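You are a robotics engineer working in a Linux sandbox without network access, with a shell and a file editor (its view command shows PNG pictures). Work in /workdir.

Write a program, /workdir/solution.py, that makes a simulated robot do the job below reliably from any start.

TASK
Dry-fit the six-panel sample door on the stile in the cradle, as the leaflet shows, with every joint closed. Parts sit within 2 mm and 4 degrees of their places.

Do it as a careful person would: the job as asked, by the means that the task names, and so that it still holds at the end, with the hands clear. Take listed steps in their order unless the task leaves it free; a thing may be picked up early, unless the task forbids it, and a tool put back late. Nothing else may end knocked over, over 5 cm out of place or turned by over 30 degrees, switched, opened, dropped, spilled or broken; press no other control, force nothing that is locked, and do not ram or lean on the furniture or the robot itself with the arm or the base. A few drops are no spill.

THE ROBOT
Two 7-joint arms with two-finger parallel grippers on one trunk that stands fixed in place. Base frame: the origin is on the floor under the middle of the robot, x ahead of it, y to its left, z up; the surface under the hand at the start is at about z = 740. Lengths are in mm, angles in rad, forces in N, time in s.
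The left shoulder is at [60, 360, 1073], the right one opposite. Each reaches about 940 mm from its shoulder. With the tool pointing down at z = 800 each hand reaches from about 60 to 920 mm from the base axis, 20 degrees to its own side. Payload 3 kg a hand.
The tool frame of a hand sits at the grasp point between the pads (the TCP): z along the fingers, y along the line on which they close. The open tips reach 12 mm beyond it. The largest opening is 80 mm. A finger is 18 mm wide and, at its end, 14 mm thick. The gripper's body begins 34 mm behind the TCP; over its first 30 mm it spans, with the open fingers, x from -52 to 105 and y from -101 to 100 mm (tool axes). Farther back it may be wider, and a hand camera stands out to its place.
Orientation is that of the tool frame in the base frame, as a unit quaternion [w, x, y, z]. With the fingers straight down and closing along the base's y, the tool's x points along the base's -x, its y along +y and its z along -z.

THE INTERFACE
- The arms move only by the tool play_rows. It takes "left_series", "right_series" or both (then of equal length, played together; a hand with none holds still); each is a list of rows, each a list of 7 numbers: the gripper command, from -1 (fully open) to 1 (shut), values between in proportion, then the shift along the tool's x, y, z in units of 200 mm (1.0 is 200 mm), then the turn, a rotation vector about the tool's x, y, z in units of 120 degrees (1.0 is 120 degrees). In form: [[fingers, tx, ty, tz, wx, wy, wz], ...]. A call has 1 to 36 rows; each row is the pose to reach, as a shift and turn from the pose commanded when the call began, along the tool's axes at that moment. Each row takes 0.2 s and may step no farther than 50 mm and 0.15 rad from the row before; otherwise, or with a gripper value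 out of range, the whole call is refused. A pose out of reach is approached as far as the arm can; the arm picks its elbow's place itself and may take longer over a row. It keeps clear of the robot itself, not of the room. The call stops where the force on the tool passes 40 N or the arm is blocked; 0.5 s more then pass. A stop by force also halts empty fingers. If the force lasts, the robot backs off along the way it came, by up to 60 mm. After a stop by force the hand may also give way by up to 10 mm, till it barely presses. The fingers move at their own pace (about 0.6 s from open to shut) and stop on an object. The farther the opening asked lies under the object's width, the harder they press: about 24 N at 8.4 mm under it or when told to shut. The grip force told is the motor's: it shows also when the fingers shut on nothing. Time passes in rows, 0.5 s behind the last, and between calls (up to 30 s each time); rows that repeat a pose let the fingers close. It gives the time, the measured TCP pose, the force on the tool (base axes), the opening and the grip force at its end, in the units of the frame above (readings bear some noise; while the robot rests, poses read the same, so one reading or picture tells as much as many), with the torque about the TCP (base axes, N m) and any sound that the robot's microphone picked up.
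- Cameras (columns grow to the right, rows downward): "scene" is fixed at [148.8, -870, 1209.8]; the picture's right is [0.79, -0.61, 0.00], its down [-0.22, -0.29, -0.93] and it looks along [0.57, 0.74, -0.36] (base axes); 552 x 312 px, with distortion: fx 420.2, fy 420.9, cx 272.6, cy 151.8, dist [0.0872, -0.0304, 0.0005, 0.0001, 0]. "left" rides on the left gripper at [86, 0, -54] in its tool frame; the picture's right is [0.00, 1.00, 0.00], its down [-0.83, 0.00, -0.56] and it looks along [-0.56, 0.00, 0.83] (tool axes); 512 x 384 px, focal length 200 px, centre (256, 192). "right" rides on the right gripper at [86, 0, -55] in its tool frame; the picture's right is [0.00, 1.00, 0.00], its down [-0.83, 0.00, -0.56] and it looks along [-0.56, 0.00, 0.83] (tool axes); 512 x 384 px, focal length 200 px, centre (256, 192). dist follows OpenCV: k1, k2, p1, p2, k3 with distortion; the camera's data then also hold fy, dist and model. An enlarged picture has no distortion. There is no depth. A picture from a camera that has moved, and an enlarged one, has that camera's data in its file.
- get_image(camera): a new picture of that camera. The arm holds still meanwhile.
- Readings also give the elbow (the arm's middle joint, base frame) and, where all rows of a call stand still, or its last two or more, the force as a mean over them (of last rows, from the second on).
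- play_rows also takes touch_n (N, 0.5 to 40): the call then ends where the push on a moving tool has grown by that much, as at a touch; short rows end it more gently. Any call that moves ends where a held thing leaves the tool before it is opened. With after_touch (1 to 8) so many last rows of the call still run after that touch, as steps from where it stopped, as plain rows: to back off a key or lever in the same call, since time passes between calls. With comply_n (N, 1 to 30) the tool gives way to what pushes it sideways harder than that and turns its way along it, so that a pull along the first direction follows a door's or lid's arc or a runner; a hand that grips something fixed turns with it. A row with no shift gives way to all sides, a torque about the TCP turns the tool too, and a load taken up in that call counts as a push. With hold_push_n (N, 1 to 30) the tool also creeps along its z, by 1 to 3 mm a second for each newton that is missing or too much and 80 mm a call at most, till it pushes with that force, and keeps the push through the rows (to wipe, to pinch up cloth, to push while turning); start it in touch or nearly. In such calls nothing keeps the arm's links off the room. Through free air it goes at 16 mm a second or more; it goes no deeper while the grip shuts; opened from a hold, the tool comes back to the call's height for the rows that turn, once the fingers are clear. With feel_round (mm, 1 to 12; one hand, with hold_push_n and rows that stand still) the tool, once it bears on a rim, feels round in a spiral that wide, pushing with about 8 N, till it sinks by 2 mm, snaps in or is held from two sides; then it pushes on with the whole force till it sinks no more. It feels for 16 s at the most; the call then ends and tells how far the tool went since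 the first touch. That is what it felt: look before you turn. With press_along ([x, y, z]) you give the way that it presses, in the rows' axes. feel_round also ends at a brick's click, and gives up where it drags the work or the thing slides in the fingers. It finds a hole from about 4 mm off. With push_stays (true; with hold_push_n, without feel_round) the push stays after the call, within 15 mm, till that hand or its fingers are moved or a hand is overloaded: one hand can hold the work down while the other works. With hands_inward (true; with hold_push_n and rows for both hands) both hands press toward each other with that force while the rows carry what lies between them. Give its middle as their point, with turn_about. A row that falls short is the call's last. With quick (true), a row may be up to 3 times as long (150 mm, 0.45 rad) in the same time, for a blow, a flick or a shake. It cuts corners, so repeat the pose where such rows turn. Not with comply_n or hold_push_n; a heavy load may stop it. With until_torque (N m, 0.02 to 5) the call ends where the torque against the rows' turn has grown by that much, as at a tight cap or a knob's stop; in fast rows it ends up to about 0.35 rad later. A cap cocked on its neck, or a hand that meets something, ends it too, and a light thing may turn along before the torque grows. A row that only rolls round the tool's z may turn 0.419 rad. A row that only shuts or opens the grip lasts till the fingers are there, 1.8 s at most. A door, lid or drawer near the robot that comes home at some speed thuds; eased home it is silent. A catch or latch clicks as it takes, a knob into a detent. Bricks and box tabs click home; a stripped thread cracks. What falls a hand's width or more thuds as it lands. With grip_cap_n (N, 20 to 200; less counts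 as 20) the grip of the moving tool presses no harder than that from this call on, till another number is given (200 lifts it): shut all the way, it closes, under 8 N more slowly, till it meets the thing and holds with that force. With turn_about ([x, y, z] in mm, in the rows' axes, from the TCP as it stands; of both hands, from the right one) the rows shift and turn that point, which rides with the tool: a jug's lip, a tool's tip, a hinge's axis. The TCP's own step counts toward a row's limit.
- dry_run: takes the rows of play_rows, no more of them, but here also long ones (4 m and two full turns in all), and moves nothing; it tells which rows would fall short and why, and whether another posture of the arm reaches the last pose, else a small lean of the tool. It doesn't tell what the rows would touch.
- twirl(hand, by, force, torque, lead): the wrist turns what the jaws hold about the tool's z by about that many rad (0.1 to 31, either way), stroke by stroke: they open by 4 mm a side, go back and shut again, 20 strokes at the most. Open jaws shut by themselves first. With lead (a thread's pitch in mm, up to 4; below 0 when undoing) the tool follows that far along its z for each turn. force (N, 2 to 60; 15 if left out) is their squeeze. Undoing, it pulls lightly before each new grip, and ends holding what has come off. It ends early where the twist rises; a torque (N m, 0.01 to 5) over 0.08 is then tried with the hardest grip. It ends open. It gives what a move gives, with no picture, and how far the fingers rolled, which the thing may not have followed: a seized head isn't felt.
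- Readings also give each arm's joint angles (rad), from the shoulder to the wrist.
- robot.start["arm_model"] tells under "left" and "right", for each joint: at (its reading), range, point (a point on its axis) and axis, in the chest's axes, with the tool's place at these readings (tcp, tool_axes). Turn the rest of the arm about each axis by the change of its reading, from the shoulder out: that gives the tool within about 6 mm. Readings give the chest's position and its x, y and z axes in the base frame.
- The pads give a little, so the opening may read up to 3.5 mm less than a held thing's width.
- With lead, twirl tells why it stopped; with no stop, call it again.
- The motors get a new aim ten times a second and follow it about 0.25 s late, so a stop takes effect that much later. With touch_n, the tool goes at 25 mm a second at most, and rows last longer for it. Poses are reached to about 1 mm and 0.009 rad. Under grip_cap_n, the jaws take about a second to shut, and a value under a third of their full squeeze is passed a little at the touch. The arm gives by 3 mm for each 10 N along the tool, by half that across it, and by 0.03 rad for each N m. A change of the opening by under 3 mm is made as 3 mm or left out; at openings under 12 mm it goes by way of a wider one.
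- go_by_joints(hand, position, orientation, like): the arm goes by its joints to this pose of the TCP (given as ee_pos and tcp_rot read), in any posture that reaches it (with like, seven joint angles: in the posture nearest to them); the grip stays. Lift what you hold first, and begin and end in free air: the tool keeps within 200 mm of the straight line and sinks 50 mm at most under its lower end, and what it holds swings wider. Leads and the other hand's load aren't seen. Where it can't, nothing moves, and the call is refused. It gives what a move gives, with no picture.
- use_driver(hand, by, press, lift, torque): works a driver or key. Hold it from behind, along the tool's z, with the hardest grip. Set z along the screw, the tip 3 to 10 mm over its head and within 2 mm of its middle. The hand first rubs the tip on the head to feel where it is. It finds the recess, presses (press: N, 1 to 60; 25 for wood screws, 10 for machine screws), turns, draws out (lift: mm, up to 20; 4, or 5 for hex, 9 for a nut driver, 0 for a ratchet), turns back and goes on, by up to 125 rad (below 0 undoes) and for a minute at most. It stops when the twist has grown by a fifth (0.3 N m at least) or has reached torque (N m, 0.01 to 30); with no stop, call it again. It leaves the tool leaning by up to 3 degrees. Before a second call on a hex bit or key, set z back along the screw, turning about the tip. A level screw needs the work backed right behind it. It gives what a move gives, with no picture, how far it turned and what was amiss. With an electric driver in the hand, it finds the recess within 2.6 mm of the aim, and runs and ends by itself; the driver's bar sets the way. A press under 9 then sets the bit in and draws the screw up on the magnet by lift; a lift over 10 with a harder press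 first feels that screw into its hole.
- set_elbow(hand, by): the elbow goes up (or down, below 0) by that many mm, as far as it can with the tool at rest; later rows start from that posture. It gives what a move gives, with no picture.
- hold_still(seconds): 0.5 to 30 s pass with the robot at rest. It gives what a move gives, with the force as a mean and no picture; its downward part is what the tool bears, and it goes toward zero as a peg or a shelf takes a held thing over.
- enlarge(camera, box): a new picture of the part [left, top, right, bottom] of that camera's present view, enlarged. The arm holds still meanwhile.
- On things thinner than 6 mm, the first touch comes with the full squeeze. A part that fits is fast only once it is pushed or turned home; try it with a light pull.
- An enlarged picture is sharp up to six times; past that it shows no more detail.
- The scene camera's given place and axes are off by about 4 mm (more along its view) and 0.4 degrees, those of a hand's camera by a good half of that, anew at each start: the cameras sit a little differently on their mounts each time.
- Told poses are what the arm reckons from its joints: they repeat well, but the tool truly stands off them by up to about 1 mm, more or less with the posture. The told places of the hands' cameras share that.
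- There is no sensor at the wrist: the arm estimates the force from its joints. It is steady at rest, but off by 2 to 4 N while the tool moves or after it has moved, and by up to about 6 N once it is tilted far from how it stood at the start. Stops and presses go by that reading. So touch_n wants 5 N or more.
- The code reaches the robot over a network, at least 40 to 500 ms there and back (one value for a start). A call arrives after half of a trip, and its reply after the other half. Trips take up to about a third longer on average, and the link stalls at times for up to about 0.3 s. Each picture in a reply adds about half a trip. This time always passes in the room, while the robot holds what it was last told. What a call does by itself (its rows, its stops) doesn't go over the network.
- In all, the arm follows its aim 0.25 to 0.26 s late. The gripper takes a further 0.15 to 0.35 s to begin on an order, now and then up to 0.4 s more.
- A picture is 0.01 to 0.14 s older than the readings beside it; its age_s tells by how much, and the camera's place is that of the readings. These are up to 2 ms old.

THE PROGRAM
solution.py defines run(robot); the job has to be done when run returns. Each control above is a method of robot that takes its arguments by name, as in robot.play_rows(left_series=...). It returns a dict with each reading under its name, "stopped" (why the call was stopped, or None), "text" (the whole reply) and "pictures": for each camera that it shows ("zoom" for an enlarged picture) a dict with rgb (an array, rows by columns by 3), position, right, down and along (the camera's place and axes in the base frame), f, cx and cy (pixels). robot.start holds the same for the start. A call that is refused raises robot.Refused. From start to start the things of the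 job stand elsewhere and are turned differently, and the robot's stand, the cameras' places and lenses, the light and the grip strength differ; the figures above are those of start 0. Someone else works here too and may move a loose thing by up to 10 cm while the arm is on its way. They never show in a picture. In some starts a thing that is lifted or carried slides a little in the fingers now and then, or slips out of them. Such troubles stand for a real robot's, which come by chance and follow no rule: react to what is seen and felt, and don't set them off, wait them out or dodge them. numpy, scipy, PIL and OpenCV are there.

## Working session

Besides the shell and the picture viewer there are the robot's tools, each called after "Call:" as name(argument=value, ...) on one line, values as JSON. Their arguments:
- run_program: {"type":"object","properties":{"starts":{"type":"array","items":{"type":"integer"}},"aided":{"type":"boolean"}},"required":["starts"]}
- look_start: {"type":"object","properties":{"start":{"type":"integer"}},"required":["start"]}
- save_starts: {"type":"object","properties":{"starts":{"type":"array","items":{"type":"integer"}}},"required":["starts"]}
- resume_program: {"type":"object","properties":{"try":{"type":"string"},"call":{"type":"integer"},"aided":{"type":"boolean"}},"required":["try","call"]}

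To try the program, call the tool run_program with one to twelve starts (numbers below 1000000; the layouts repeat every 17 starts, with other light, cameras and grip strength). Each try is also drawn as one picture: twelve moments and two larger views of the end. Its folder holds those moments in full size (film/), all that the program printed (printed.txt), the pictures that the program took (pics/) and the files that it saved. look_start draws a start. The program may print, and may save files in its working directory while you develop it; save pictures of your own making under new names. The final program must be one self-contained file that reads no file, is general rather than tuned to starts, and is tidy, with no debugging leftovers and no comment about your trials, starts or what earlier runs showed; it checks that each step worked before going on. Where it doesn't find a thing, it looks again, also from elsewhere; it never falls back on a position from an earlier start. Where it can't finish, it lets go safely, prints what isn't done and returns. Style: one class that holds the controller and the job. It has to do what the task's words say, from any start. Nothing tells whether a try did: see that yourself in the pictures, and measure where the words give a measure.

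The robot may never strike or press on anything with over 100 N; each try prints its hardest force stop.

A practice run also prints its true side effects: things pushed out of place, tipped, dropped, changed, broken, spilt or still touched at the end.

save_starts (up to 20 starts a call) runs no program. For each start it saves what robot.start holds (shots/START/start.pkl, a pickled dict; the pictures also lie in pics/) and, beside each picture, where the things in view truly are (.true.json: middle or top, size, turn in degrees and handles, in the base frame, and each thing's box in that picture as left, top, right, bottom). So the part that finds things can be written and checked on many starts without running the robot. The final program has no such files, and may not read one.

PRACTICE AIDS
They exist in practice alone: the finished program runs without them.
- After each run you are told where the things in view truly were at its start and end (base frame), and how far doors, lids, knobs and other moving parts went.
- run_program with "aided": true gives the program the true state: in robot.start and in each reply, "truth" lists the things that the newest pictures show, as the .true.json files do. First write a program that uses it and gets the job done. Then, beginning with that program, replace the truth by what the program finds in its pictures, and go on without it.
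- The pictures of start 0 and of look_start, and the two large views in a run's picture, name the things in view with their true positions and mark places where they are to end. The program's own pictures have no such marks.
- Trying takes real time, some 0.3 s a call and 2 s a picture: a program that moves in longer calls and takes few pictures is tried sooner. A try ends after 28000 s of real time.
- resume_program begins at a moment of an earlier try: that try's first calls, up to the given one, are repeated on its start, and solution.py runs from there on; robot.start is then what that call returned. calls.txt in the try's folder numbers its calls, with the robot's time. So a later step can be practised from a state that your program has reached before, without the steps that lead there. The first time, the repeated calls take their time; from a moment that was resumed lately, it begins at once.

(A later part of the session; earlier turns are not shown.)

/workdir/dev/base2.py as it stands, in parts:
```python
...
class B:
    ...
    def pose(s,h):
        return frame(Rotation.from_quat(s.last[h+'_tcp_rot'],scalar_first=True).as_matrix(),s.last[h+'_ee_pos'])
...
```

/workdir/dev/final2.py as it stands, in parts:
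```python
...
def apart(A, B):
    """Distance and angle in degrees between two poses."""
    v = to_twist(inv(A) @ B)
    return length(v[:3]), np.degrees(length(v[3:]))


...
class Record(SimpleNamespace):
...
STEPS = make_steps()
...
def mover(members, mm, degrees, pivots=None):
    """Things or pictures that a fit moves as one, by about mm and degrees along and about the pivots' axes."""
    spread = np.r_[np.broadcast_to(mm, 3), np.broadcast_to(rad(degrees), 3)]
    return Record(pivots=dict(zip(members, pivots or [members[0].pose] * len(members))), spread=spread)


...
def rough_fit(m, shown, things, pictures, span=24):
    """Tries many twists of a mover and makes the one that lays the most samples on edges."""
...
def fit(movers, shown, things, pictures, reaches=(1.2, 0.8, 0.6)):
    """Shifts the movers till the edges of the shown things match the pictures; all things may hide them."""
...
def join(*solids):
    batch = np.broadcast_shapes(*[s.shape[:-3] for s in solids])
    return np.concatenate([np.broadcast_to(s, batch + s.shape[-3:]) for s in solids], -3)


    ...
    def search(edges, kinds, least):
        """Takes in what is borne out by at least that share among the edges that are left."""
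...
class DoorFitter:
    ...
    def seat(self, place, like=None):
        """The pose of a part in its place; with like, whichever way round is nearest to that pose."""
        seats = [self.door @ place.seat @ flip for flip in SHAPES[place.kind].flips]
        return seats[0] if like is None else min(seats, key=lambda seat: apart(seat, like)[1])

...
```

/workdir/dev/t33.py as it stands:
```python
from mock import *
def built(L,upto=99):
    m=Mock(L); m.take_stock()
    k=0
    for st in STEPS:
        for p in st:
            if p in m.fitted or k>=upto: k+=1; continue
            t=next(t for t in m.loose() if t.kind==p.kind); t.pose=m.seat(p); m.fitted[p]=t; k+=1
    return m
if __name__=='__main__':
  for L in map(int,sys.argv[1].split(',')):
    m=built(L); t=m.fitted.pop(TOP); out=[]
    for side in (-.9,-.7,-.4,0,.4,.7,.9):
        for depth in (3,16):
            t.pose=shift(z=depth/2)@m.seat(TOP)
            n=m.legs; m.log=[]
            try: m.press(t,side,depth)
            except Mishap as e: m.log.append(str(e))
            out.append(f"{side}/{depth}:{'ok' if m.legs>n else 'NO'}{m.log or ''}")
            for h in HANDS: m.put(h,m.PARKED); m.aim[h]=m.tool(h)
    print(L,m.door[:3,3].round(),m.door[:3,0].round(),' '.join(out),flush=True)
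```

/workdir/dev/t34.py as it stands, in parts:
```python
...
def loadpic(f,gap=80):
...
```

Call:
run_program(starts=[110,111,112,113,125])

```text
start 110: the program ran to its end; ended at 1641 s after 1812 calls; force stops 0; side effects: none; picture: runs/032_start110/film.png
truly, at the start (base frame, mm): door stile middle [715.0, 150.0, 756.0], turned -90.0 degrees; bottom door rail middle [808.0, 463.0, 751.0], turned 21.0 degrees; lock door rail middle [545.0, 379.0, 751.0], turned -134.0 degrees; frieze door rail middle [548.0, 294.0, 751.0], turned 39.0 degrees; top door rail middle [587.0, 602.0, 751.0], turned -32.0 degrees; medium raised panel middle [665.0, -145.0, 779.0], turned -90.0 degrees; medium raised panel middle [665.0, -265.0, 779.0], turned -90.0 degrees; medium muntin middle [612.0, 91.0, 753.0], turned 50.0 degrees; long raised panel middle [590.0, -160.0, 779.0], turned -90.0 degrees; long raised panel middle [740.0, -250.0, 779.0], turned -90.0 degrees; long muntin middle [637.0, 239.0, 753.0], turned 125.0 degrees; short raised panel middle [590.0, -280.0, 779.0], turned -90.0 degrees; short raised panel middle [740.0, -130.0, 779.0], turned -90.0 degrees; short muntin middle [552.0, -16.0, 753.0], turned -151.0 degrees; door stile middle [820.0, 150.0, 768.0], turned -90.0 degrees; panel holder middle [665.0, -205.0, 754.0], turned -90.0 degrees
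truly, at the end (base frame, mm): door stile middle [821.0, 150.0, 926.0], turned -90.0 degrees; bottom door rail middle [820.0, 321.0, 847.0], turned -90.0 degrees; lock door rail middle [820.0, 191.0, 847.0], turned 90.0 degrees; frieze door rail middle [820.0, 42.0, 847.0], turned -90.0 degrees; top door rail middle [821.0, -33.0, 847.0], turned -90.0 degrees; medium raised panel middle [820.0, 253.0, 809.0], turned -90.0 degrees; medium raised panel middle [821.0, 254.0, 884.0], turned -90.0 degrees; medium muntin middle [820.0, 253.0, 846.0], turned 90.0 degrees; long raised panel middle [820.0, 113.0, 809.0], turned 90.0 degrees; long raised panel middle [821.0, 114.0, 884.0], turned 90.0 degrees; long muntin middle [820.0, 113.0, 846.0], turned -90.0 degrees; short raised panel middle [821.0, 5.0, 809.0], turned 90.0 degrees; short raised panel middle [821.0, 4.0, 884.0], turned -90.0 degrees; short muntin middle [821.0, 4.0, 846.0], turned 90.0 degrees; door stile middle [820.0, 150.0, 768.0], turned -90.0 degrees; rail holder middle [680.0, 495.0, 754.0], turned -90.0 degrees
The door is fitted.

start 111: the program ran to its end; ended at 2819 s after 2604 calls; force stops 0; side effects: none; picture: runs/032_start111/film.png
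truly, at the start (base frame, mm): door stile middle [751.0, -14.0, 756.0], turned -91.0 degrees; bottom door rail middle [930.0, 357.0, 751.0], turned -151.0 degrees; lock door rail middle [559.0, 348.0, 751.0], turned -14.0 degrees; frieze door rail middle [552.0, 228.0, 751.0], turned 146.0 degrees; top door rail middle [711.0, 493.0, 751.0], turned -115.0 degrees; medium raised panel middle [743.0, -349.0, 779.0], turned -81.0 degrees; medium raised panel middle [762.0, -468.0, 779.0], turned -81.0 degrees; medium muntin middle [669.0, -169.0, 753.0], turned -170.0 degrees; long raised panel middle [672.0, -376.0, 779.0], turned -81.0 degrees; long raised panel middle [834.0, -442.0, 779.0], turned -81.0 degrees; long muntin middle [632.0, 40.0, 753.0], turned 25.0 degrees; short raised panel middle [690.0, -494.0, 779.0], turned -81.0 degrees; short raised panel middle [815.0, -323.0, 779.0], turned -81.0 degrees; short muntin middle [615.0, -92.0, 753.0], turned -53.0 degrees; door stile middle [878.0, -55.0, 756.0], turned -89.0 degrees; rail holder middle [680.0, 345.0, 754.0], turned -90.0 degrees
truly, at the end (base frame, mm): door stile middle [820.0, 0.0, 926.0], turned -90.0 degrees; bottom door rail middle [820.0, 171.0, 847.0], turned -90.0 degrees; lock door rail middle [820.0, 41.0, 847.0], turned -90.0 degrees; frieze door rail middle [820.0, -108.0, 847.0], turned -90.0 degrees; top door rail middle [820.0, -184.0, 847.0], turned -90.0 degrees; medium raised panel middle [820.0, 102.0, 884.0], turned -90.0 degrees; medium raised panel middle [820.0, 103.0, 809.0], turned 90.0 degrees; medium muntin middle [820.0, 103.0, 846.0], turned 90.0 degrees; long raised panel middle [820.0, -37.0, 809.0], turned 90.0 degrees; long raised panel middle [820.0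, -37.0, 884.0], turned 90.0 degrees; long muntin middle [820.0, -37.0, 846.0], turned 90.0 degrees; short raised panel middle [820.0, -146.0, 809.0], turned -91.0 degrees; short raised panel middle [820.0, -146.0, 884.0], turned 90.0 degrees; short muntin middle [820.0, -146.0, 846.0], turned -90.0 degrees; door stile middle [820.0, 0.0, 768.0], turned -90.0 degrees
The door is fitted.

start 112: the program ran to its end; ended at 1959 s after 1909 calls; force stops 0; side effects: none; picture: runs/032_start112/film.png
truly, at the start (base frame, mm): door stile middle [734.0, 118.0, 756.0], turned -88.0 degrees; bottom door rail middle [561.0, 208.0, 751.0], turned 149.0 degrees; lock door rail middle [642.0, 678.0, 751.0], turned -24.0 degrees; frieze door rail middle [860.0, 513.0, 751.0], turned -145.0 degrees; top door rail middle [565.0, 343.0, 751.0], turned -84.0 degrees; medium raised panel middle [649.0, -177.0, 779.0], turned -91.0 degrees; medium raised panel middle [647.0, -297.0, 779.0], turned -91.0 degrees; medium muntin middle [617.0, 16.0, 753.0], turned 80.0 degrees; long raised panel middle [574.0, -191.0, 779.0], turned -91.0 degrees; long raised panel middle [722.0, -283.0, 779.0], turned -91.0 degrees; long muntin middle [649.0, 183.0, 753.0], turned 79.0 degrees; short raised panel middle [572.0, -311.0, 779.0], turned -91.0 degrees; short raised panel middle [724.0, -163.0, 779.0], turned -91.0 degrees; short muntin middle [905.0, 185.0, 753.0], turned 157.0 degrees; door stile middle [820.0, 150.0, 768.0], turned -90.0 degrees; panel holder middle [648.0, -237.0, 754.0], turned -91.0 degrees
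truly, at the end (base frame, mm): door stile middle [820.0, 149.0, 926.0], turned -90.0 degrees; bottom door rail middle [820.0, 320.0, 847.0], turned -90.0 degrees; lock door rail middle [820.0, 191.0, 847.0], turned 90.0 degrees; frieze door rail middle [820.0, 41.0, 847.0], turned 90.0 degrees; top door rail middle [820.0, -35.0, 847.0], turned -90.0 degrees; medium raised panel middle [820.0, 252.0, 809.0], turned 90.0 degrees; medium raised panel middle [820.0, 253.0, 884.0], turned 90.0 degrees; medium muntin middle [820.0, 252.0, 846.0], turned 90.0 degrees; long raised panel middle [820.0, 112.0, 809.0], turned 90.0 degrees; long raised panel middle [820.0, 112.0, 884.0], turned -90.0 degrees; long muntin middle [820.0, 112.0, 846.0], turned -90.0 degrees; short raised panel middle [820.0, 3.0, 809.0], turned 90.0 degrees; short raised panel middle [819.0, 3.0, 884.0], turned -90.0 degrees; short muntin middle [819.0, 3.0, 846.0], turned -90.0 degrees; door stile middle [820.0, 150.0, 768.0], turned -90.0 degrees; rail holder middle [680.0, 495.0, 754.0], turned -90.0 degrees
The door is fitted.

start 113: the program ran to its end; ended at 2574 s after 1976 calls; force stops 0; side effects: none; picture: runs/032_start113/film.png
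truly, at the start (base frame, mm): door stile middle [696.0, 47.0, 756.0], turned -92.0 degrees; bottom door rail middle [916.0, 314.0, 751.0], turned 3.0 degrees; lock door rail middle [729.0, 291.0, 751.0], turned -83.0 degrees; frieze door rail middle [803.0, 386.0, 751.0], turned -162.0 degrees; top door rail middle [686.0, 593.0, 755.0], turned -5.0 degrees; medium raised panel middle [739.0, -258.0, 779.0], turned -76.0 degrees; medium raised panel middle [767.0, -375.0, 779.0], turned -76.0 degrees; medium muntin middle [584.0, 197.0, 753.0], turned -24.0 degrees; long raised panel middle [669.0, -291.0, 779.0], turned -76.0 degrees; long raised panel middle [836.0, -342.0, 779.0], turned -76.0 degrees; long muntin middle [562.0, 332.0, 753.0], turned 91.0 degrees; short raised panel middle [698.0, -407.0, 779.0], turned -76.0 degrees; short raised panel middle [808.0, -226.0, 779.0], turned -76.0 degrees; short muntin middle [762.0, -44.0, 753.0], turned -122.0 degrees; door stile middle [820.0, 50.0, 768.0], turned -90.0 degrees; rail holder middle [662.0, 403.0, 754.0], turned -92.0 degrees
truly, at the end (base frame, mm): door stile middle [820.0, 50.0, 926.0], turned -90.0 degrees; bottom door rail middle [820.0, 221.0, 847.0], turned -90.0 degrees; lock door rail middle [820.0, 91.0, 847.0], turned 90.0 degrees; frieze door rail middle [820.0, -58.0, 847.0], turned 90.0 degrees; top door rail middle [820.0, -134.0, 847.0], turned -90.0 degrees; medium raised panel middle [820.0, 153.0, 809.0], turned -90.0 degrees; medium raised panel middle [820.0, 154.0, 884.0], turned 90.0 degrees; medium muntin middle [820.0, 153.0, 846.0], turned -90.0 degrees; long raised panel middle [820.0, 13.0, 809.0], turned 90.0 degrees; long raised panel middle [819.0, 13.0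, 884.0], turned 90.0 degrees; long muntin middle [820.0, 13.0, 846.0], turned -90.0 degrees; short raised panel middle [820.0, -97.0, 809.0], turned -90.0 degrees; short raised panel middle [820.0, -96.0, 884.0], turned -90.0 degrees; short muntin middle [820.0, -96.0, 846.0], turned -90.0 degrees; door stile middle [820.0, 50.0, 768.0], turned -90.0 degrees; rail holder middle [662.0, 403.0, 754.0], turned -92.0 degrees
The door is fitted.

start 125: the program ran to its end; ended at 2460 s after 2574 calls; force stops 0; side effects: none; picture: runs/032_start125/film.png
truly, at the start (base frame, mm): door stile middle [765.0, 0.0, 756.0], turned -90.0 degrees; bottom door rail middle [672.0, 555.0, 751.0], turned 177.0 degrees; lock door rail middle [918.0, 352.0, 751.0], turned -67.0 degrees; frieze door rail middle [591.0, 401.0, 751.0], turned 125.0 degrees; top door rail middle [651.0, 50.0, 751.0], turned -96.0 degrees; medium raised panel middle [715.0, -295.0, 779.0], turned -90.0 degrees; medium raised panel middle [715.0, -415.0, 779.0], turned -90.0 degrees; medium muntin middle [713.0, 108.0, 753.0], turned 100.0 degrees; long raised panel middle [640.0, -310.0, 779.0], turned -90.0 degrees; long raised panel middle [790.0, -400.0, 779.0], turned -90.0 degrees; long muntin middle [671.0, -169.0, 753.0], turned -163.0 degrees; short raised panel middle [640.0, -430.0, 779.0], turned -90.0 degrees; short raised panel middle [790.0, -280.0, 779.0], turned -90.0 degrees; short muntin middle [883.0, 241.0, 753.0], turned -178.0 degrees; door stile middle [870.0, 0.0, 768.0], turned -90.0 degrees; rail holder middle [730.0, 345.0, 754.0], turned -90.0 degrees
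truly, at the end (base frame, mm): door stile middle [870.0, 0.0, 926.0], turned -90.0 degrees; bottom door rail middle [870.0, 171.0, 847.0], turned -90.0 degrees; lock door rail middle [870.0, 41.0, 847.0], turned 90.0 degrees; frieze door rail middle [870.0, -108.0, 847.0], turned 90.0 degrees; top door rail middle [870.0, -184.0, 847.0], turned -90.0 degrees; medium raised panel middle [870.0, 102.0, 884.0], turned -90.0 degrees; medium raised panel middle [870.0, 104.0, 809.0], turned 90.0 degrees; medium muntin middle [870.0, 103.0, 846.0], turned -90.0 degrees; long raised panel middle [870.0, -37.0, 809.0], turned 90.0 degrees; long raised panel middle [870.0, -37.0, 884.0], turned 90.0 degrees; long muntin middle [870.0, -38.0, 846.0], turned -90.0 degrees; short raised panel middle [870.0, -147.0, 809.0], turned -90.0 degrees; short raised panel middle [870.0, -146.0, 884.0], turned -90.0 degrees; short muntin middle [870.0, -146.0, 846.0], turned -90.0 degrees; door stile middle [870.0, 0.0, 768.0], turned -90.0 degrees
Trouble: the long muntin is not in its place.
The door is fitted.
```

Call:
run_program(starts=[114,115,116,117,118])

```text
start 114: the program ran to its end; ended at 2282 s after 2076 calls; force stops 0; side effects: none; picture: runs/033_start114/film.png
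truly, at the start (base frame, mm): door stile middle [715.0, 150.0, 756.0], turned -90.0 degrees; bottom door rail middle [559.0, 218.0, 751.0], turned 78.0 degrees; lock door rail middle [807.0, 479.0, 751.0], turned -12.0 degrees; frieze door rail middle [605.0, 327.0, 751.0], turned 168.0 degrees; top door rail middle [877.0, 355.0, 756.0], turned 8.0 degrees; medium raised panel middle [665.0, -145.0, 779.0], turned -90.0 degrees; medium raised panel middle [665.0, -265.0, 779.0], turned -90.0 degrees; medium muntin middle [599.0, -11.0, 753.0], turned 14.0 degrees; long raised panel middle [590.0, -160.0, 779.0], turned -90.0 degrees; long raised panel middle [740.0, -250.0, 779.0], turned -90.0 degrees; long muntin middle [876.0, 63.0, 753.0], turned 90.0 degrees; short raised panel middle [590.0, -280.0, 779.0], turned -90.0 degrees; short raised panel middle [740.0, -130.0, 779.0], turned -90.0 degrees; short muntin middle [914.0, 171.0, 753.0], turned 102.0 degrees; door stile middle [820.0, 150.0, 768.0], turned -90.0 degrees; panel holder middle [665.0, -205.0, 754.0], turned -90.0 degrees
truly, at the end (base frame, mm): door stile middle [820.0, 150.0, 926.0], turned -90.0 degrees; bottom door rail middle [820.0, 321.0, 847.0], turned -90.0 degrees; lock door rail middle [820.0, 191.0, 847.0], turned 90.0 degrees; frieze door rail middle [820.0, 42.0, 847.0], turned 89.0 degrees; top door rail middle [820.0, -34.0, 847.0], turned -90.0 degrees; medium raised panel middle [820.0, 253.0, 809.0], turned -90.0 degrees; medium raised panel middle [820.0, 253.0, 884.0], turned -90.0 degrees; medium muntin middle [820.0, 253.0, 846.0], turned 90.0 degrees; long raised panel middle [820.0, 113.0, 809.0], turned 90.0 degrees; long raised panel middle [820.0, 113.0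, 884.0], turned -90.0 degrees; long muntin middle [820.0, 113.0, 846.0], turned 90.0 degrees; short raised panel middle [820.0, 3.0, 809.0], turned 90.0 degrees; short raised panel middle [820.0, 4.0, 884.0], turned -90.0 degrees; short muntin middle [820.0, 3.0, 846.0], turned -90.0 degrees; door stile middle [820.0, 150.0, 768.0], turned -90.0 degrees; rail holder middle [680.0, 495.0, 754.0], turned -90.0 degrees
The door is fitted.

start 115: the program ran to its end; ended at 5077 s after 3715 calls; force stops 2, the hardest at 40 N; side effects: none; picture: runs/033_start115/film.png
truly, at the start (base frame, mm): door stile middle [682.0, 73.0, 756.0], turned -90.0 degrees; bottom door rail middle [586.0, 221.0, 751.0], turned -7.0 degrees; lock door rail middle [813.0, 397.0, 753.0], turned -25.0 degrees; frieze door rail middle [888.0, 419.0, 758.0], turned 134.0 degrees; top door rail middle [830.0, 129.0, 768.0], turned -91.0 degrees; medium raised panel middle [703.0, -226.0, 779.0], turned -89.0 degrees; medium raised panel middle [706.0, -346.0, 779.0], turned -89.0 degrees; medium muntin middle [746.0, -29.0, 753.0], turned -86.0 degrees; long raised panel middle [629.0, -243.0, 779.0], turned -89.0 degrees; long raised panel middle [781.0, -329.0, 779.0], turned -89.0 degrees; long muntin middle [595.0, 119.0, 753.0], turned -141.0 degrees; short raised panel middle [632.0, -363.0, 779.0], turned -89.0 degrees; short raised panel middle [778.0, -209.0, 779.0], turned -89.0 degrees; short muntin middle [583.0, -8.0, 753.0], turned 11.0 degrees; door stile middle [911.0, 136.0, 756.0], turned 91.0 degrees; rail holder middle [667.0, 428.0, 754.0], turned -97.0 degrees
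truly, at the end (base frame, mm): door stile middle [820.0, 99.0, 926.0], turned -90.0 degrees; bottom door rail middle [820.0, 270.0, 847.0], turned -89.0 degrees; lock door rail middle [820.0, 140.0, 847.0], turned 90.0 degrees; frieze door rail middle [820.0, -9.0, 847.0], turned -90.0 degrees; top door rail middle [820.0, -84.0, 847.0], turned -90.0 degrees; medium raised panel middle [820.0, 203.0, 809.0], turned 90.0 degrees; medium raised panel middle [820.0, 201.0, 884.0], turned 90.0 degrees; medium muntin middle [820.0, 202.0, 846.0], turned -90.0 degrees; long raised panel middle [820.0, 63.0, 884.0], turned -90.0 degrees; long raised panel middle [820.0, 62.0, 809.0], turned -90.0 degrees; long muntin middle [820.0, 62.0, 846.0], turned -90.0 degrees; short raised panel middle [820.0, -46.0, 809.0], turned 90.0 degrees; short raised panel middle [821.0, -46.0, 884.0], turned 90.0 degrees; short muntin middle [821.0, -46.0, 846.0], turned 90.0 degrees; door stile middle [820.0, 100.0, 768.0], turned -90.0 degrees; rail holder middle [667.0, 428.0, 754.0], turned -97.0 degrees
Trouble: the short panel slipped out of the right hand.
Trouble: the right hand has lost its proper hold of the short panel.
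Trouble: the short panel slipped out of the right hand.
The door is fitted.

start 116: the program ran to its end; ended at 2397 s after 2522 calls; force stops 0; side effects: none; picture: runs/033_start116/film.png
truly, at the start (base frame, mm): door stile middle [693.0, 230.0, 756.0], turned -90.0 degrees; bottom door rail middle [614.0, 662.0, 751.0], turned 97.0 degrees; lock door rail middle [780.0, 479.0, 757.0], turned -3.0 degrees; frieze door rail middle [559.0, 518.0, 751.0], turned -6.0 degrees; top door rail middle [754.0, 261.0, 751.0], turned -4.0 degrees; medium raised panel middle [681.0, -126.0, 779.0], turned -69.0 degrees; medium raised panel middle [724.0, -237.0, 779.0], turned -69.0 degrees; medium muntin middle [618.0, 174.0, 753.0], turned -76.0 degrees; long raised panel middle [616.0, -167.0, 779.0], turned -69.0 degrees; long raised panel middle [789.0, -196.0, 779.0], turned -69.0 degrees; long muntin middle [583.0, 349.0, 753.0], turned -87.0 degrees; short raised panel middle [660.0, -279.0, 779.0], turned -69.0 degrees; short raised panel middle [745.0, -84.0, 779.0], turned -69.0 degrees; short muntin middle [548.0, 170.0, 753.0], turned 133.0 degrees; door stile middle [820.0, 200.0, 768.0], turned -90.0 degrees; rail holder middle [680.0, 545.0, 754.0], turned -90.0 degrees
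truly, at the end (base frame, mm): door stile middle [820.0, 200.0, 926.0], turned -90.0 degrees; bottom door rail middle [820.0, 371.0, 847.0], turned -90.0 degrees; lock door rail middle [820.0, 240.0, 847.0], turned 90.0 degrees; frieze door rail middle [820.0, 92.0, 847.0], turned -90.0 degrees; top door rail middle [820.0, 16.0, 847.0], turned -90.0 degrees; medium raised panel middle [820.0, 302.0, 809.0], turned -91.0 degrees; medium raised panel middle [820.0, 303.0, 884.0], turned -90.0 degrees; medium muntin middle [820.0, 303.0, 846.0], turned 90.0 degrees; long raised panel middle [820.0, 162.0, 809.0], turned -90.0 degrees; long raised panel middle [820.0, 163.0, 884.0], turned 90.0 degrees; long muntin middle [820.0, 162.0, 846.0], turned 90.0 degrees; short raised panel middle [819.0, 53.0, 809.0], turned 90.0 degrees; short raised panel middle [820.0, 53.0, 884.0], turned -90.0 degrees; short muntin middle [820.0, 54.0, 846.0], turned -90.0 degrees; door stile middle [820.0, 200.0, 768.0], turned -90.0 degrees; rail holder middle [680.0, 545.0, 754.0], turned -90.0 degrees
Trouble: the long panel slipped out of the right hand.
Trouble: the long panel slipped out of the right hand.
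Trouble: the stile slipped out of the left hand.
The door is fitted.

start 117: the program ran to its end; ended at 2612 s after 2088 calls; force stops 0; side effects: none; picture: runs/033_start117/film.png
truly, at the start (base frame, mm): door stile middle [723.0, 30.0, 756.0], turned -89.0 degrees; bottom door rail middle [622.0, 346.0, 831.0], turned -88.0 degrees; lock door rail middle [935.0, 438.0, 751.0], turned 75.0 degrees; frieze door rail middle [709.0, 556.0, 751.0], turned 127.0 degrees; top door rail middle [758.0, 560.0, 774.0], turned -53.0 degrees; medium raised panel middle [738.0, -277.0, 779.0], turned -99.0 degrees; medium raised panel middle [719.0, -395.0, 779.0], turned -99.0 degrees; medium muntin middle [548.0, -267.0, 753.0], turned 90.0 degrees; long raised panel middle [661.0, -280.0, 779.0], turned -99.0 degrees; long raised panel middle [796.0, -392.0, 779.0], turned -99.0 degrees; long muntin middle [635.0, 84.0, 753.0], turned -57.0 degrees; short raised panel middle [643.0, -398.0, 779.0], turned -99.0 degrees; short raised panel middle [814.0, -273.0, 779.0], turned -99.0 degrees; short muntin middle [572.0, -129.0, 753.0], turned -158.0 degrees; door stile middle [756.0, 142.0, 751.0], turned -90.0 degrees; rail holder middle [666.0, 393.0, 754.0], turned -88.0 degrees
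truly, at the end (base frame, mm): door stile middle [820.0, 50.0, 926.0], turned -90.0 degrees; bottom door rail middle [820.0, 221.0, 847.0], turned -90.0 degrees; lock door rail middle [820.0, 91.0, 847.0], turned -90.0 degrees; frieze door rail middle [820.0, -58.0, 847.0], turned -90.0 degrees; top door rail middle [820.0, -134.0, 847.0], turned -90.0 degrees; medium raised panel middle [820.0, 152.0, 884.0], turned 90.0 degrees; medium raised panel middle [819.0, 153.0, 809.0], turned 90.0 degrees; medium muntin middle [820.0, 153.0, 846.0], turned 90.0 degrees; long raised panel middle [820.0, 12.0, 884.0], turned 90.0 degrees; long raised panel middle [820.0, 12.0, 809.0], turned 90.0 degrees; long muntin middle [820.0, 12.0, 846.0], turned 90.0 degrees; short raised panel middle [820.0, -96.0, 809.0], turned -90.0 degrees; short raised panel middle [820.0, -97.0, 884.0], turned -90.0 degrees; short muntin middle [820.0, -96.0, 846.0], turned -90.0 degrees; door stile middle [820.0, 50.0, 768.0], turned -90.0 degrees
The door is fitted.

start 118: the program ran to its end; ended at 2190 s after 2077 calls; force stops 0; side effects: none; picture: runs/033_start118/film.png
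truly, at the start (base frame, mm): door stile middle [716.0, 200.0, 756.0], turned -90.0 degrees; bottom door rail middle [615.0, 207.0, 751.0], turned -118.0 degrees; lock door rail middle [777.0, 644.0, 751.0], turned 179.0 degrees; frieze door rail middle [539.0, 411.0, 751.0], turned 74.0 degrees; top door rail middle [805.0, 465.0, 751.0], turned -53.0 degrees; medium raised panel middle [665.0, -95.0, 779.0], turned -90.0 degrees; medium raised panel middle [665.0, -215.0, 779.0], turned -90.0 degrees; medium muntin middle [645.0, 31.0, 753.0], turned 89.0 degrees; long raised panel middle [590.0, -110.0, 779.0], turned -90.0 degrees; long raised panel middle [740.0, -200.0, 779.0], turned -90.0 degrees; long muntin middle [604.0, 346.0, 753.0], turned 20.0 degrees; short raised panel middle [590.0, -230.0, 779.0], turned -90.0 degrees; short raised panel middle [740.0, -80.0, 779.0], turned -90.0 degrees; short muntin middle [663.0, 246.0, 753.0], turned -2.0 degrees; door stile middle [896.0, 218.0, 766.0], turned -134.0 degrees; panel holder middle [665.0, -155.0, 754.0], turned -90.0 degrees
truly, at the end (base frame, mm): door stile middle [820.0, 201.0, 926.0], turned -90.0 degrees; bottom door rail middle [820.0, 372.0, 847.0], turned -90.0 degrees; lock door rail middle [820.0, 242.0, 847.0], turned 90.0 degrees; frieze door rail middle [819.0, 92.0, 847.0], turned -90.0 degrees; top door rail middle [819.0, 17.0, 847.0], turned -90.0 degrees; medium raised panel middle [820.0, 304.0, 809.0], turned -90.0 degrees; medium raised panel middle [820.0, 305.0, 884.0], turned -90.0 degrees; medium muntin middle [820.0, 304.0, 846.0], turned -90.0 degrees; long raised panel middle [820.0, 163.0, 809.0], turned 90.0 degrees; long raised panel middle [819.0,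 164.0, 884.0], turned 90.0 degrees; long muntin middle [819.0, 164.0, 846.0], turned 90.0 degrees; short raised panel middle [820.0, 55.0, 809.0], turned 90.0 degrees; short raised panel middle [819.0, 54.0, 884.0], turned -90.0 degrees; short muntin middle [819.0, 55.0, 846.0], turned -90.0 degrees; door stile middle [820.0, 200.0, 768.0], turned -90.0 degrees; rail holder middle [680.0, 545.0, 754.0], turned -90.0 degrees
Trouble: the medium panel slipped out of the left hand.
The door is fitted.
```

```bash
cd /workdir; sed -n 1,30p dev/p2_shapes.py | grep -n -E "RAILS|BAYS|GROOVE|DEPTH" ; ls runs/033_start118 runs/033_start118/film; ls runs/033_start118/pics | tail -4
```

```text
3:GROOVE, DEPTH, THICK = 3.6, 6.0, 11.0   # half width and depth of the grooves, half thickness of the frame
4:RAILS = {"bottom rail": (56, -171.0, (1,)), "lock rail": (44, -41.0, (-1, 1)),
6:BAYS = {"medium": (80, -103.0), "long": (112, 37.0), "short": (46, 146.0)}      # width, place
runs/033_start118:
calls.txt
film
film.png
pics
printed.txt
solution.py

runs/033_start118/film:
00_0s.png
01_44s.png
02_86s.png
03_212s.png
04_333s.png
05_512s.png
06_702s.png
07_866s.png
08_1071s.png
09_1462s.png
10_1803s.png
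11_2190s.png
994_zoom.json
994_zoom.png
995_zoom.json
995_zoom.png
final2 built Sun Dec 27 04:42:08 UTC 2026
```

View /workdir/runs/033_start118/film.png

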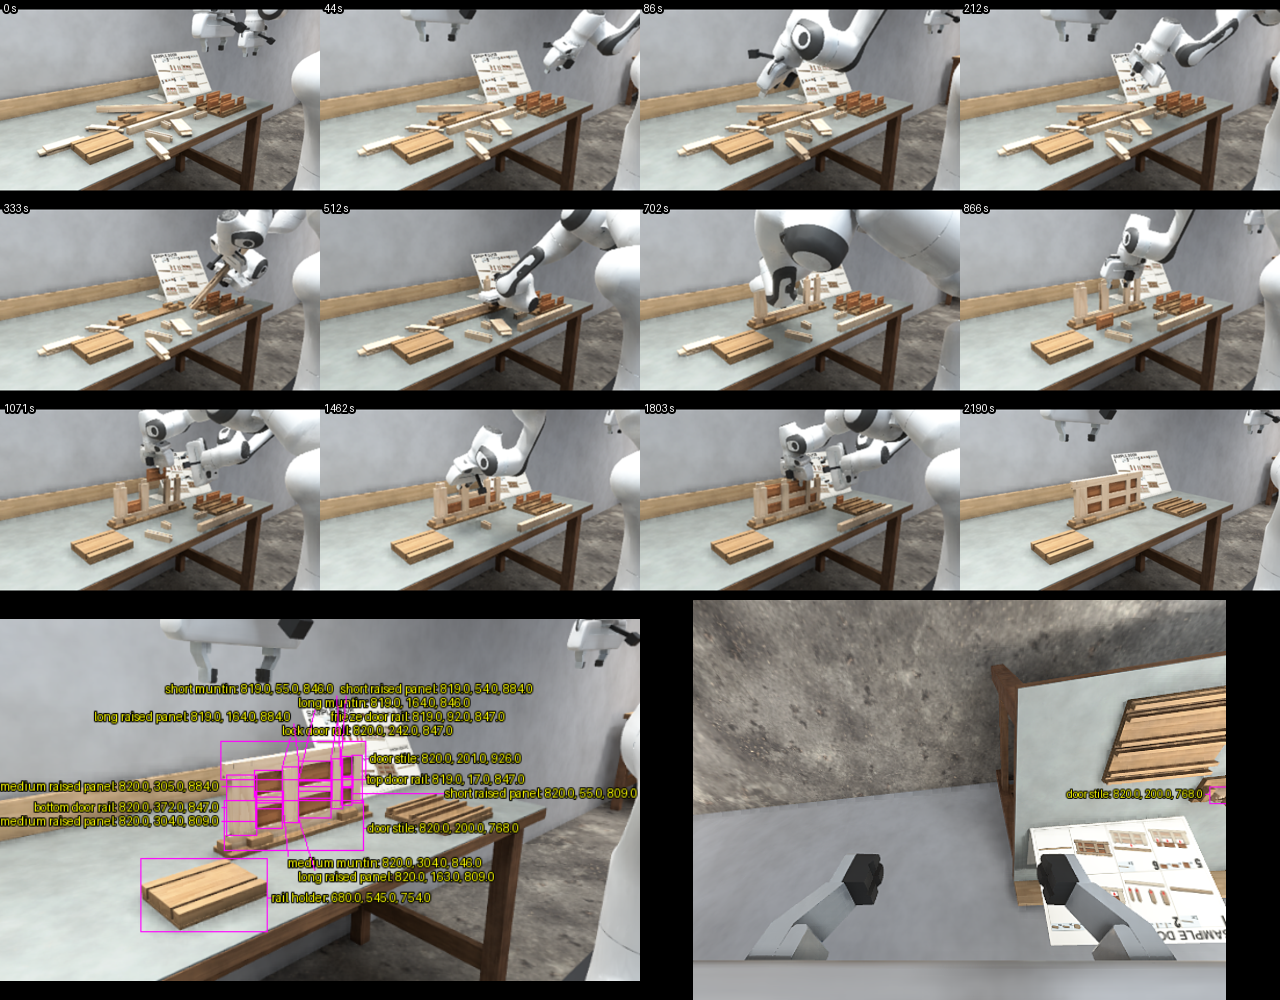

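```bash
cd /workdir/dev; cat > t45.py <<'E'
from t34 import *
def pics(run):
    return sorted([f for f in glob.glob(f'/workdir/runs/{run}/pics/*.png') if re.search('_(left|right).png',f) and not os.path.basename(f).startswith('000')],key=lambda f:int(os.path.basename(f).split('_')[0]))
for run in ('033_start115','033_start118','033_start114','032_start111'):
    m=built(int(run[-3:])%17); P=[loadpic(f,80) for f in pics(run)[-2:]]
    door=list(m.fitted.values())
    for p in P:
        c=mover([p],1.5,.3); rough_fit(c,door,m.things,[p]); fit([c],door,m.things,[p])
    parts=[(p,m.fitted[p]) for st in STEPS[1:] for p in st]
    for _ in range(3):
        fit([mover([p],1,.3) for p in P]+[mover([t],(1.5,.5,.15),(.3,.3,.3)) for _,t in parts],door,m.things,P,(1.5,1,.8,.6,.5,.5))
    print(run,' '.join(f"{m.nm(t)}:{t.pose[1,3]-m.seat(p)[1,3]:+.1f}" for p,t in parts))
    print('   largest distance %.1f mm'%max(apart(t.pose,m.seat(p))[0] for p,t in parts))
E
export OMP_NUM_THREADS=1; python3 t45.py; cd ..; cmp solution.py dev/final2.py && cmp solution.py runs/033_start118/solution.py && echo same; grep -n "#" solution.py | grep -v -E "# -{10}" | cut -c1-150; grep -n -i -E "start [0-9]|trial[s ]|debug|todo" solution.py | head
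```

```text
033_start115 bottomR:-0.8 lockR:-0.2 friezeR:-0.4 topR:+0.1 medP:+0.1 longP:-1.2 shortP:+0.1 medM:+0.3 longM:-0.0 shortM:-0.8 medP:-1.4 longP:+0.3 shortP:+0.3 stile:-0.8
   largest distance 1.7 mm
033_start118 bottomR:+0.5 lockR:+0.2 friezeR:+0.1 topR:+0.3 medP:+1.1 longP:-0.5 shortP:+1.2 medM:+0.6 longM:-0.0 shortM:+1.0 medP:+1.5 longP:+0.7 shortP:+0.2 stile:+0.1
   largest distance 1.6 mm
033_start114 bottomR:-0.1 lockR:+0.1 friezeR:+0.1 topR:-0.3 medP:+0.3 longP:-0.0 shortP:-0.4 medM:+0.1 longM:+0.0 shortM:-0.3 medP:-0.0 longP:+0.4 shortP:-0.2 stile:-0.4
   largest distance 0.9 mm
032_start111 bottomR:+0.2 lockR:+0.1 friezeR:-0.1 topR:+0.3 medP:+0.0 longP:+0.3 shortP:-0.0 medM:+0.0 longM:+0.0 shortM:-0.5 medP:-0.2 longP:+0.1 shortP:-0.1 stile:+0.5
   largest distance 0.9 mm
same
99:GROOVE, DEPTH, THICK = 3.6, 6.0, 11.0   # half width and depth of the grooves, half thickness of the frame
101:         "frieze rail": (30, 108.0, (-1, 1)), "top rail": (30, 184.0, (-1,))}   # width, place, grooved sides
102:BAYS = {"medium": (80, -103.0), "long": (112, 37.0), "short": (46, 146.0)}      # width, place
103:SLOTS = (-75, 0, 75)   # of the panel holder
278:NUDGES = [shift(x, y) @ turn(2, 0.3 * x)   # where a part is aimed, against its place, at each attempt to put it in
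284:TONES = np.float32(8000)   # steps for each unit of log brightness
285:SURE = 0.6                 # the share of its edges that must show for a part to count as seen
511:                   (-2.86, 2.86), (-0.575, 3.124), (-3.647, 2.076)])   # the elbow is straight at 0.467
514:CAMERA = shift(86, 0, -54) @ turn(1, -34.3) @ turn(2, 90)   # about where it sits in the tool frame
573:PAD, TIP = 3.4, 12.3     # how far the pads' middle and the fingertips lie beyond the TCP
574:PLAY, BACK = 10.0, 45.0  # how much wider than a part the fingers open; the length of a straight approach
575:RISE, OVER = 70.0, 35.0  # how high a part is lifted; how far over its hosts its way down begins
576:LEANS = (0, 10, 18)      # by how many degrees the hand may come in askew
770:        poses = poses[(poses[:, 0, 1] > 0.8) & (poses[:, 0, 3] > 800)]   # at the back, facing the robot
1035:        self.bias = dict.fromkeys(HANDS, np.eye(4))   # from the told pose of each tool to the one seen
1038:        self.held = {}          # hand: (thing, its pose in the tool frame)
1039:        self.width = {}         # hand: how wide the thing is where it is held
1040:        self.doubted = set()    # parts of which it isn't known how they sit in the fingers
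1041:        self.mount = {}         # hand: its camera's pose in the tool frame
1043:        self.fitted = {}        # place: thing
1044:        self.behind = None      # the parts that the door would put out of reach
1045:        self.stirred = []       # spots where things may have been shifted
1046:        self.tolerance = 0      # the highest cost of a grasp that is taken
1047:        self.impasses = 0       # how often no way was found since the last part went in
1048:        self.fumbles = 0        # mishaps since the last part was picked up
1461:        if place is TOP and share > SURE:   # if it had to be lifted again, it may have taken a rail along
1652:        spreads = (20, (0, -22, 22)), (0, (-45, 45, -70, 70, 90))   # openings of the fingers, and their yaws
1678:            few = pick_from(holds, holds.lead @ heading >= 0.95 * length(holds.lead))   # pulled, never pushed
1852:                if self.tool(hand)[2, 3] > top - 6:   # else the part has toppled or the fingers are off it
1863:        gates = [place.entry + 5] + [place.entry - 16] * (place.entry > 20)   # heights at which it is lined up
1966:            if place is BASE:   # an end that rides on the cradle's stop has to slip off it
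2117:            return False   # nothing can go in under the top stile
828:        trial = make_thing(thing.kind, pose)
```

View /workdir/runs/033_start115/film.png

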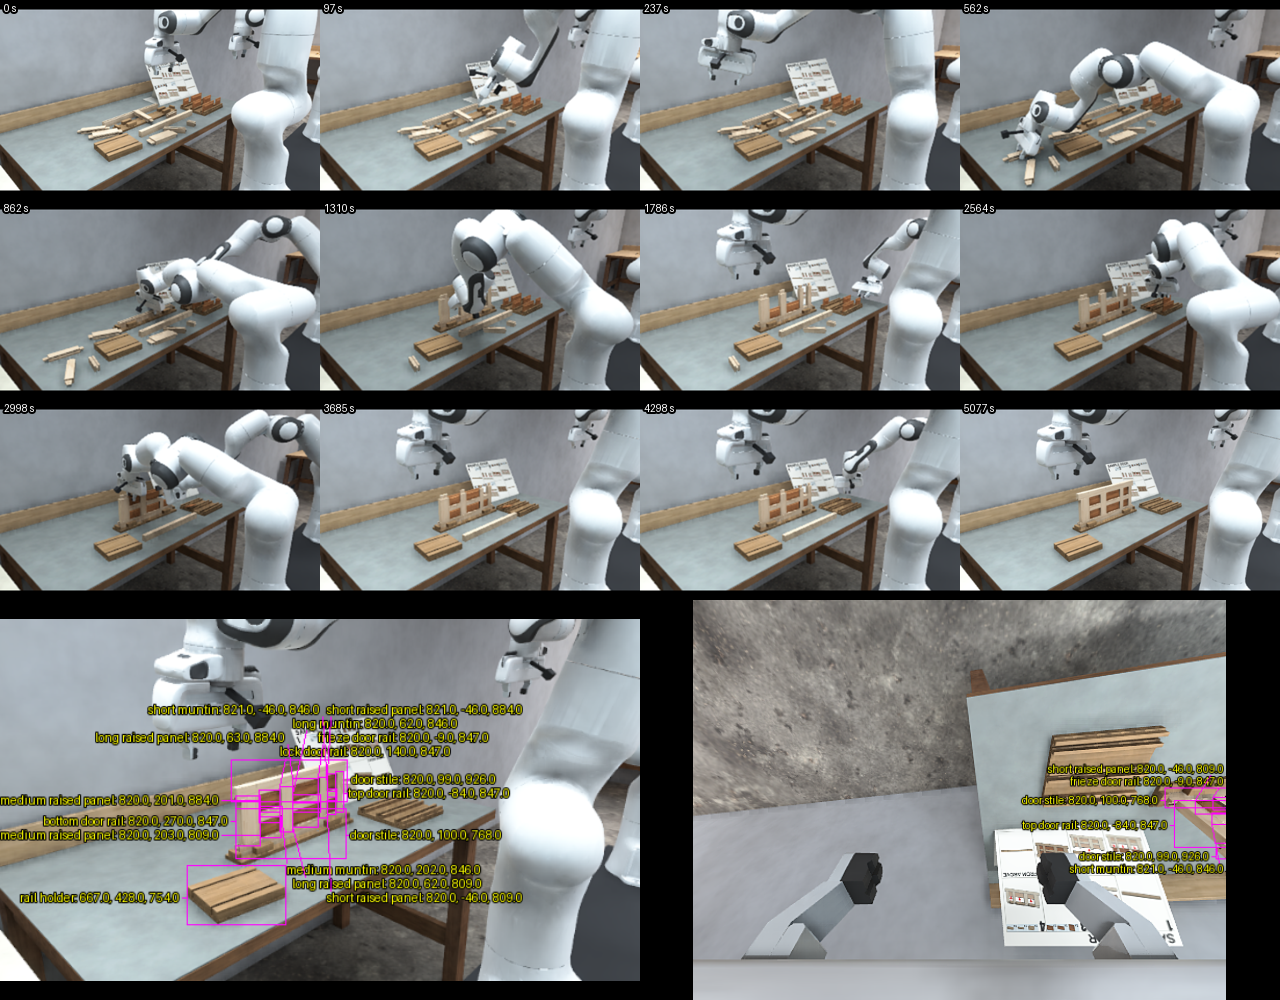

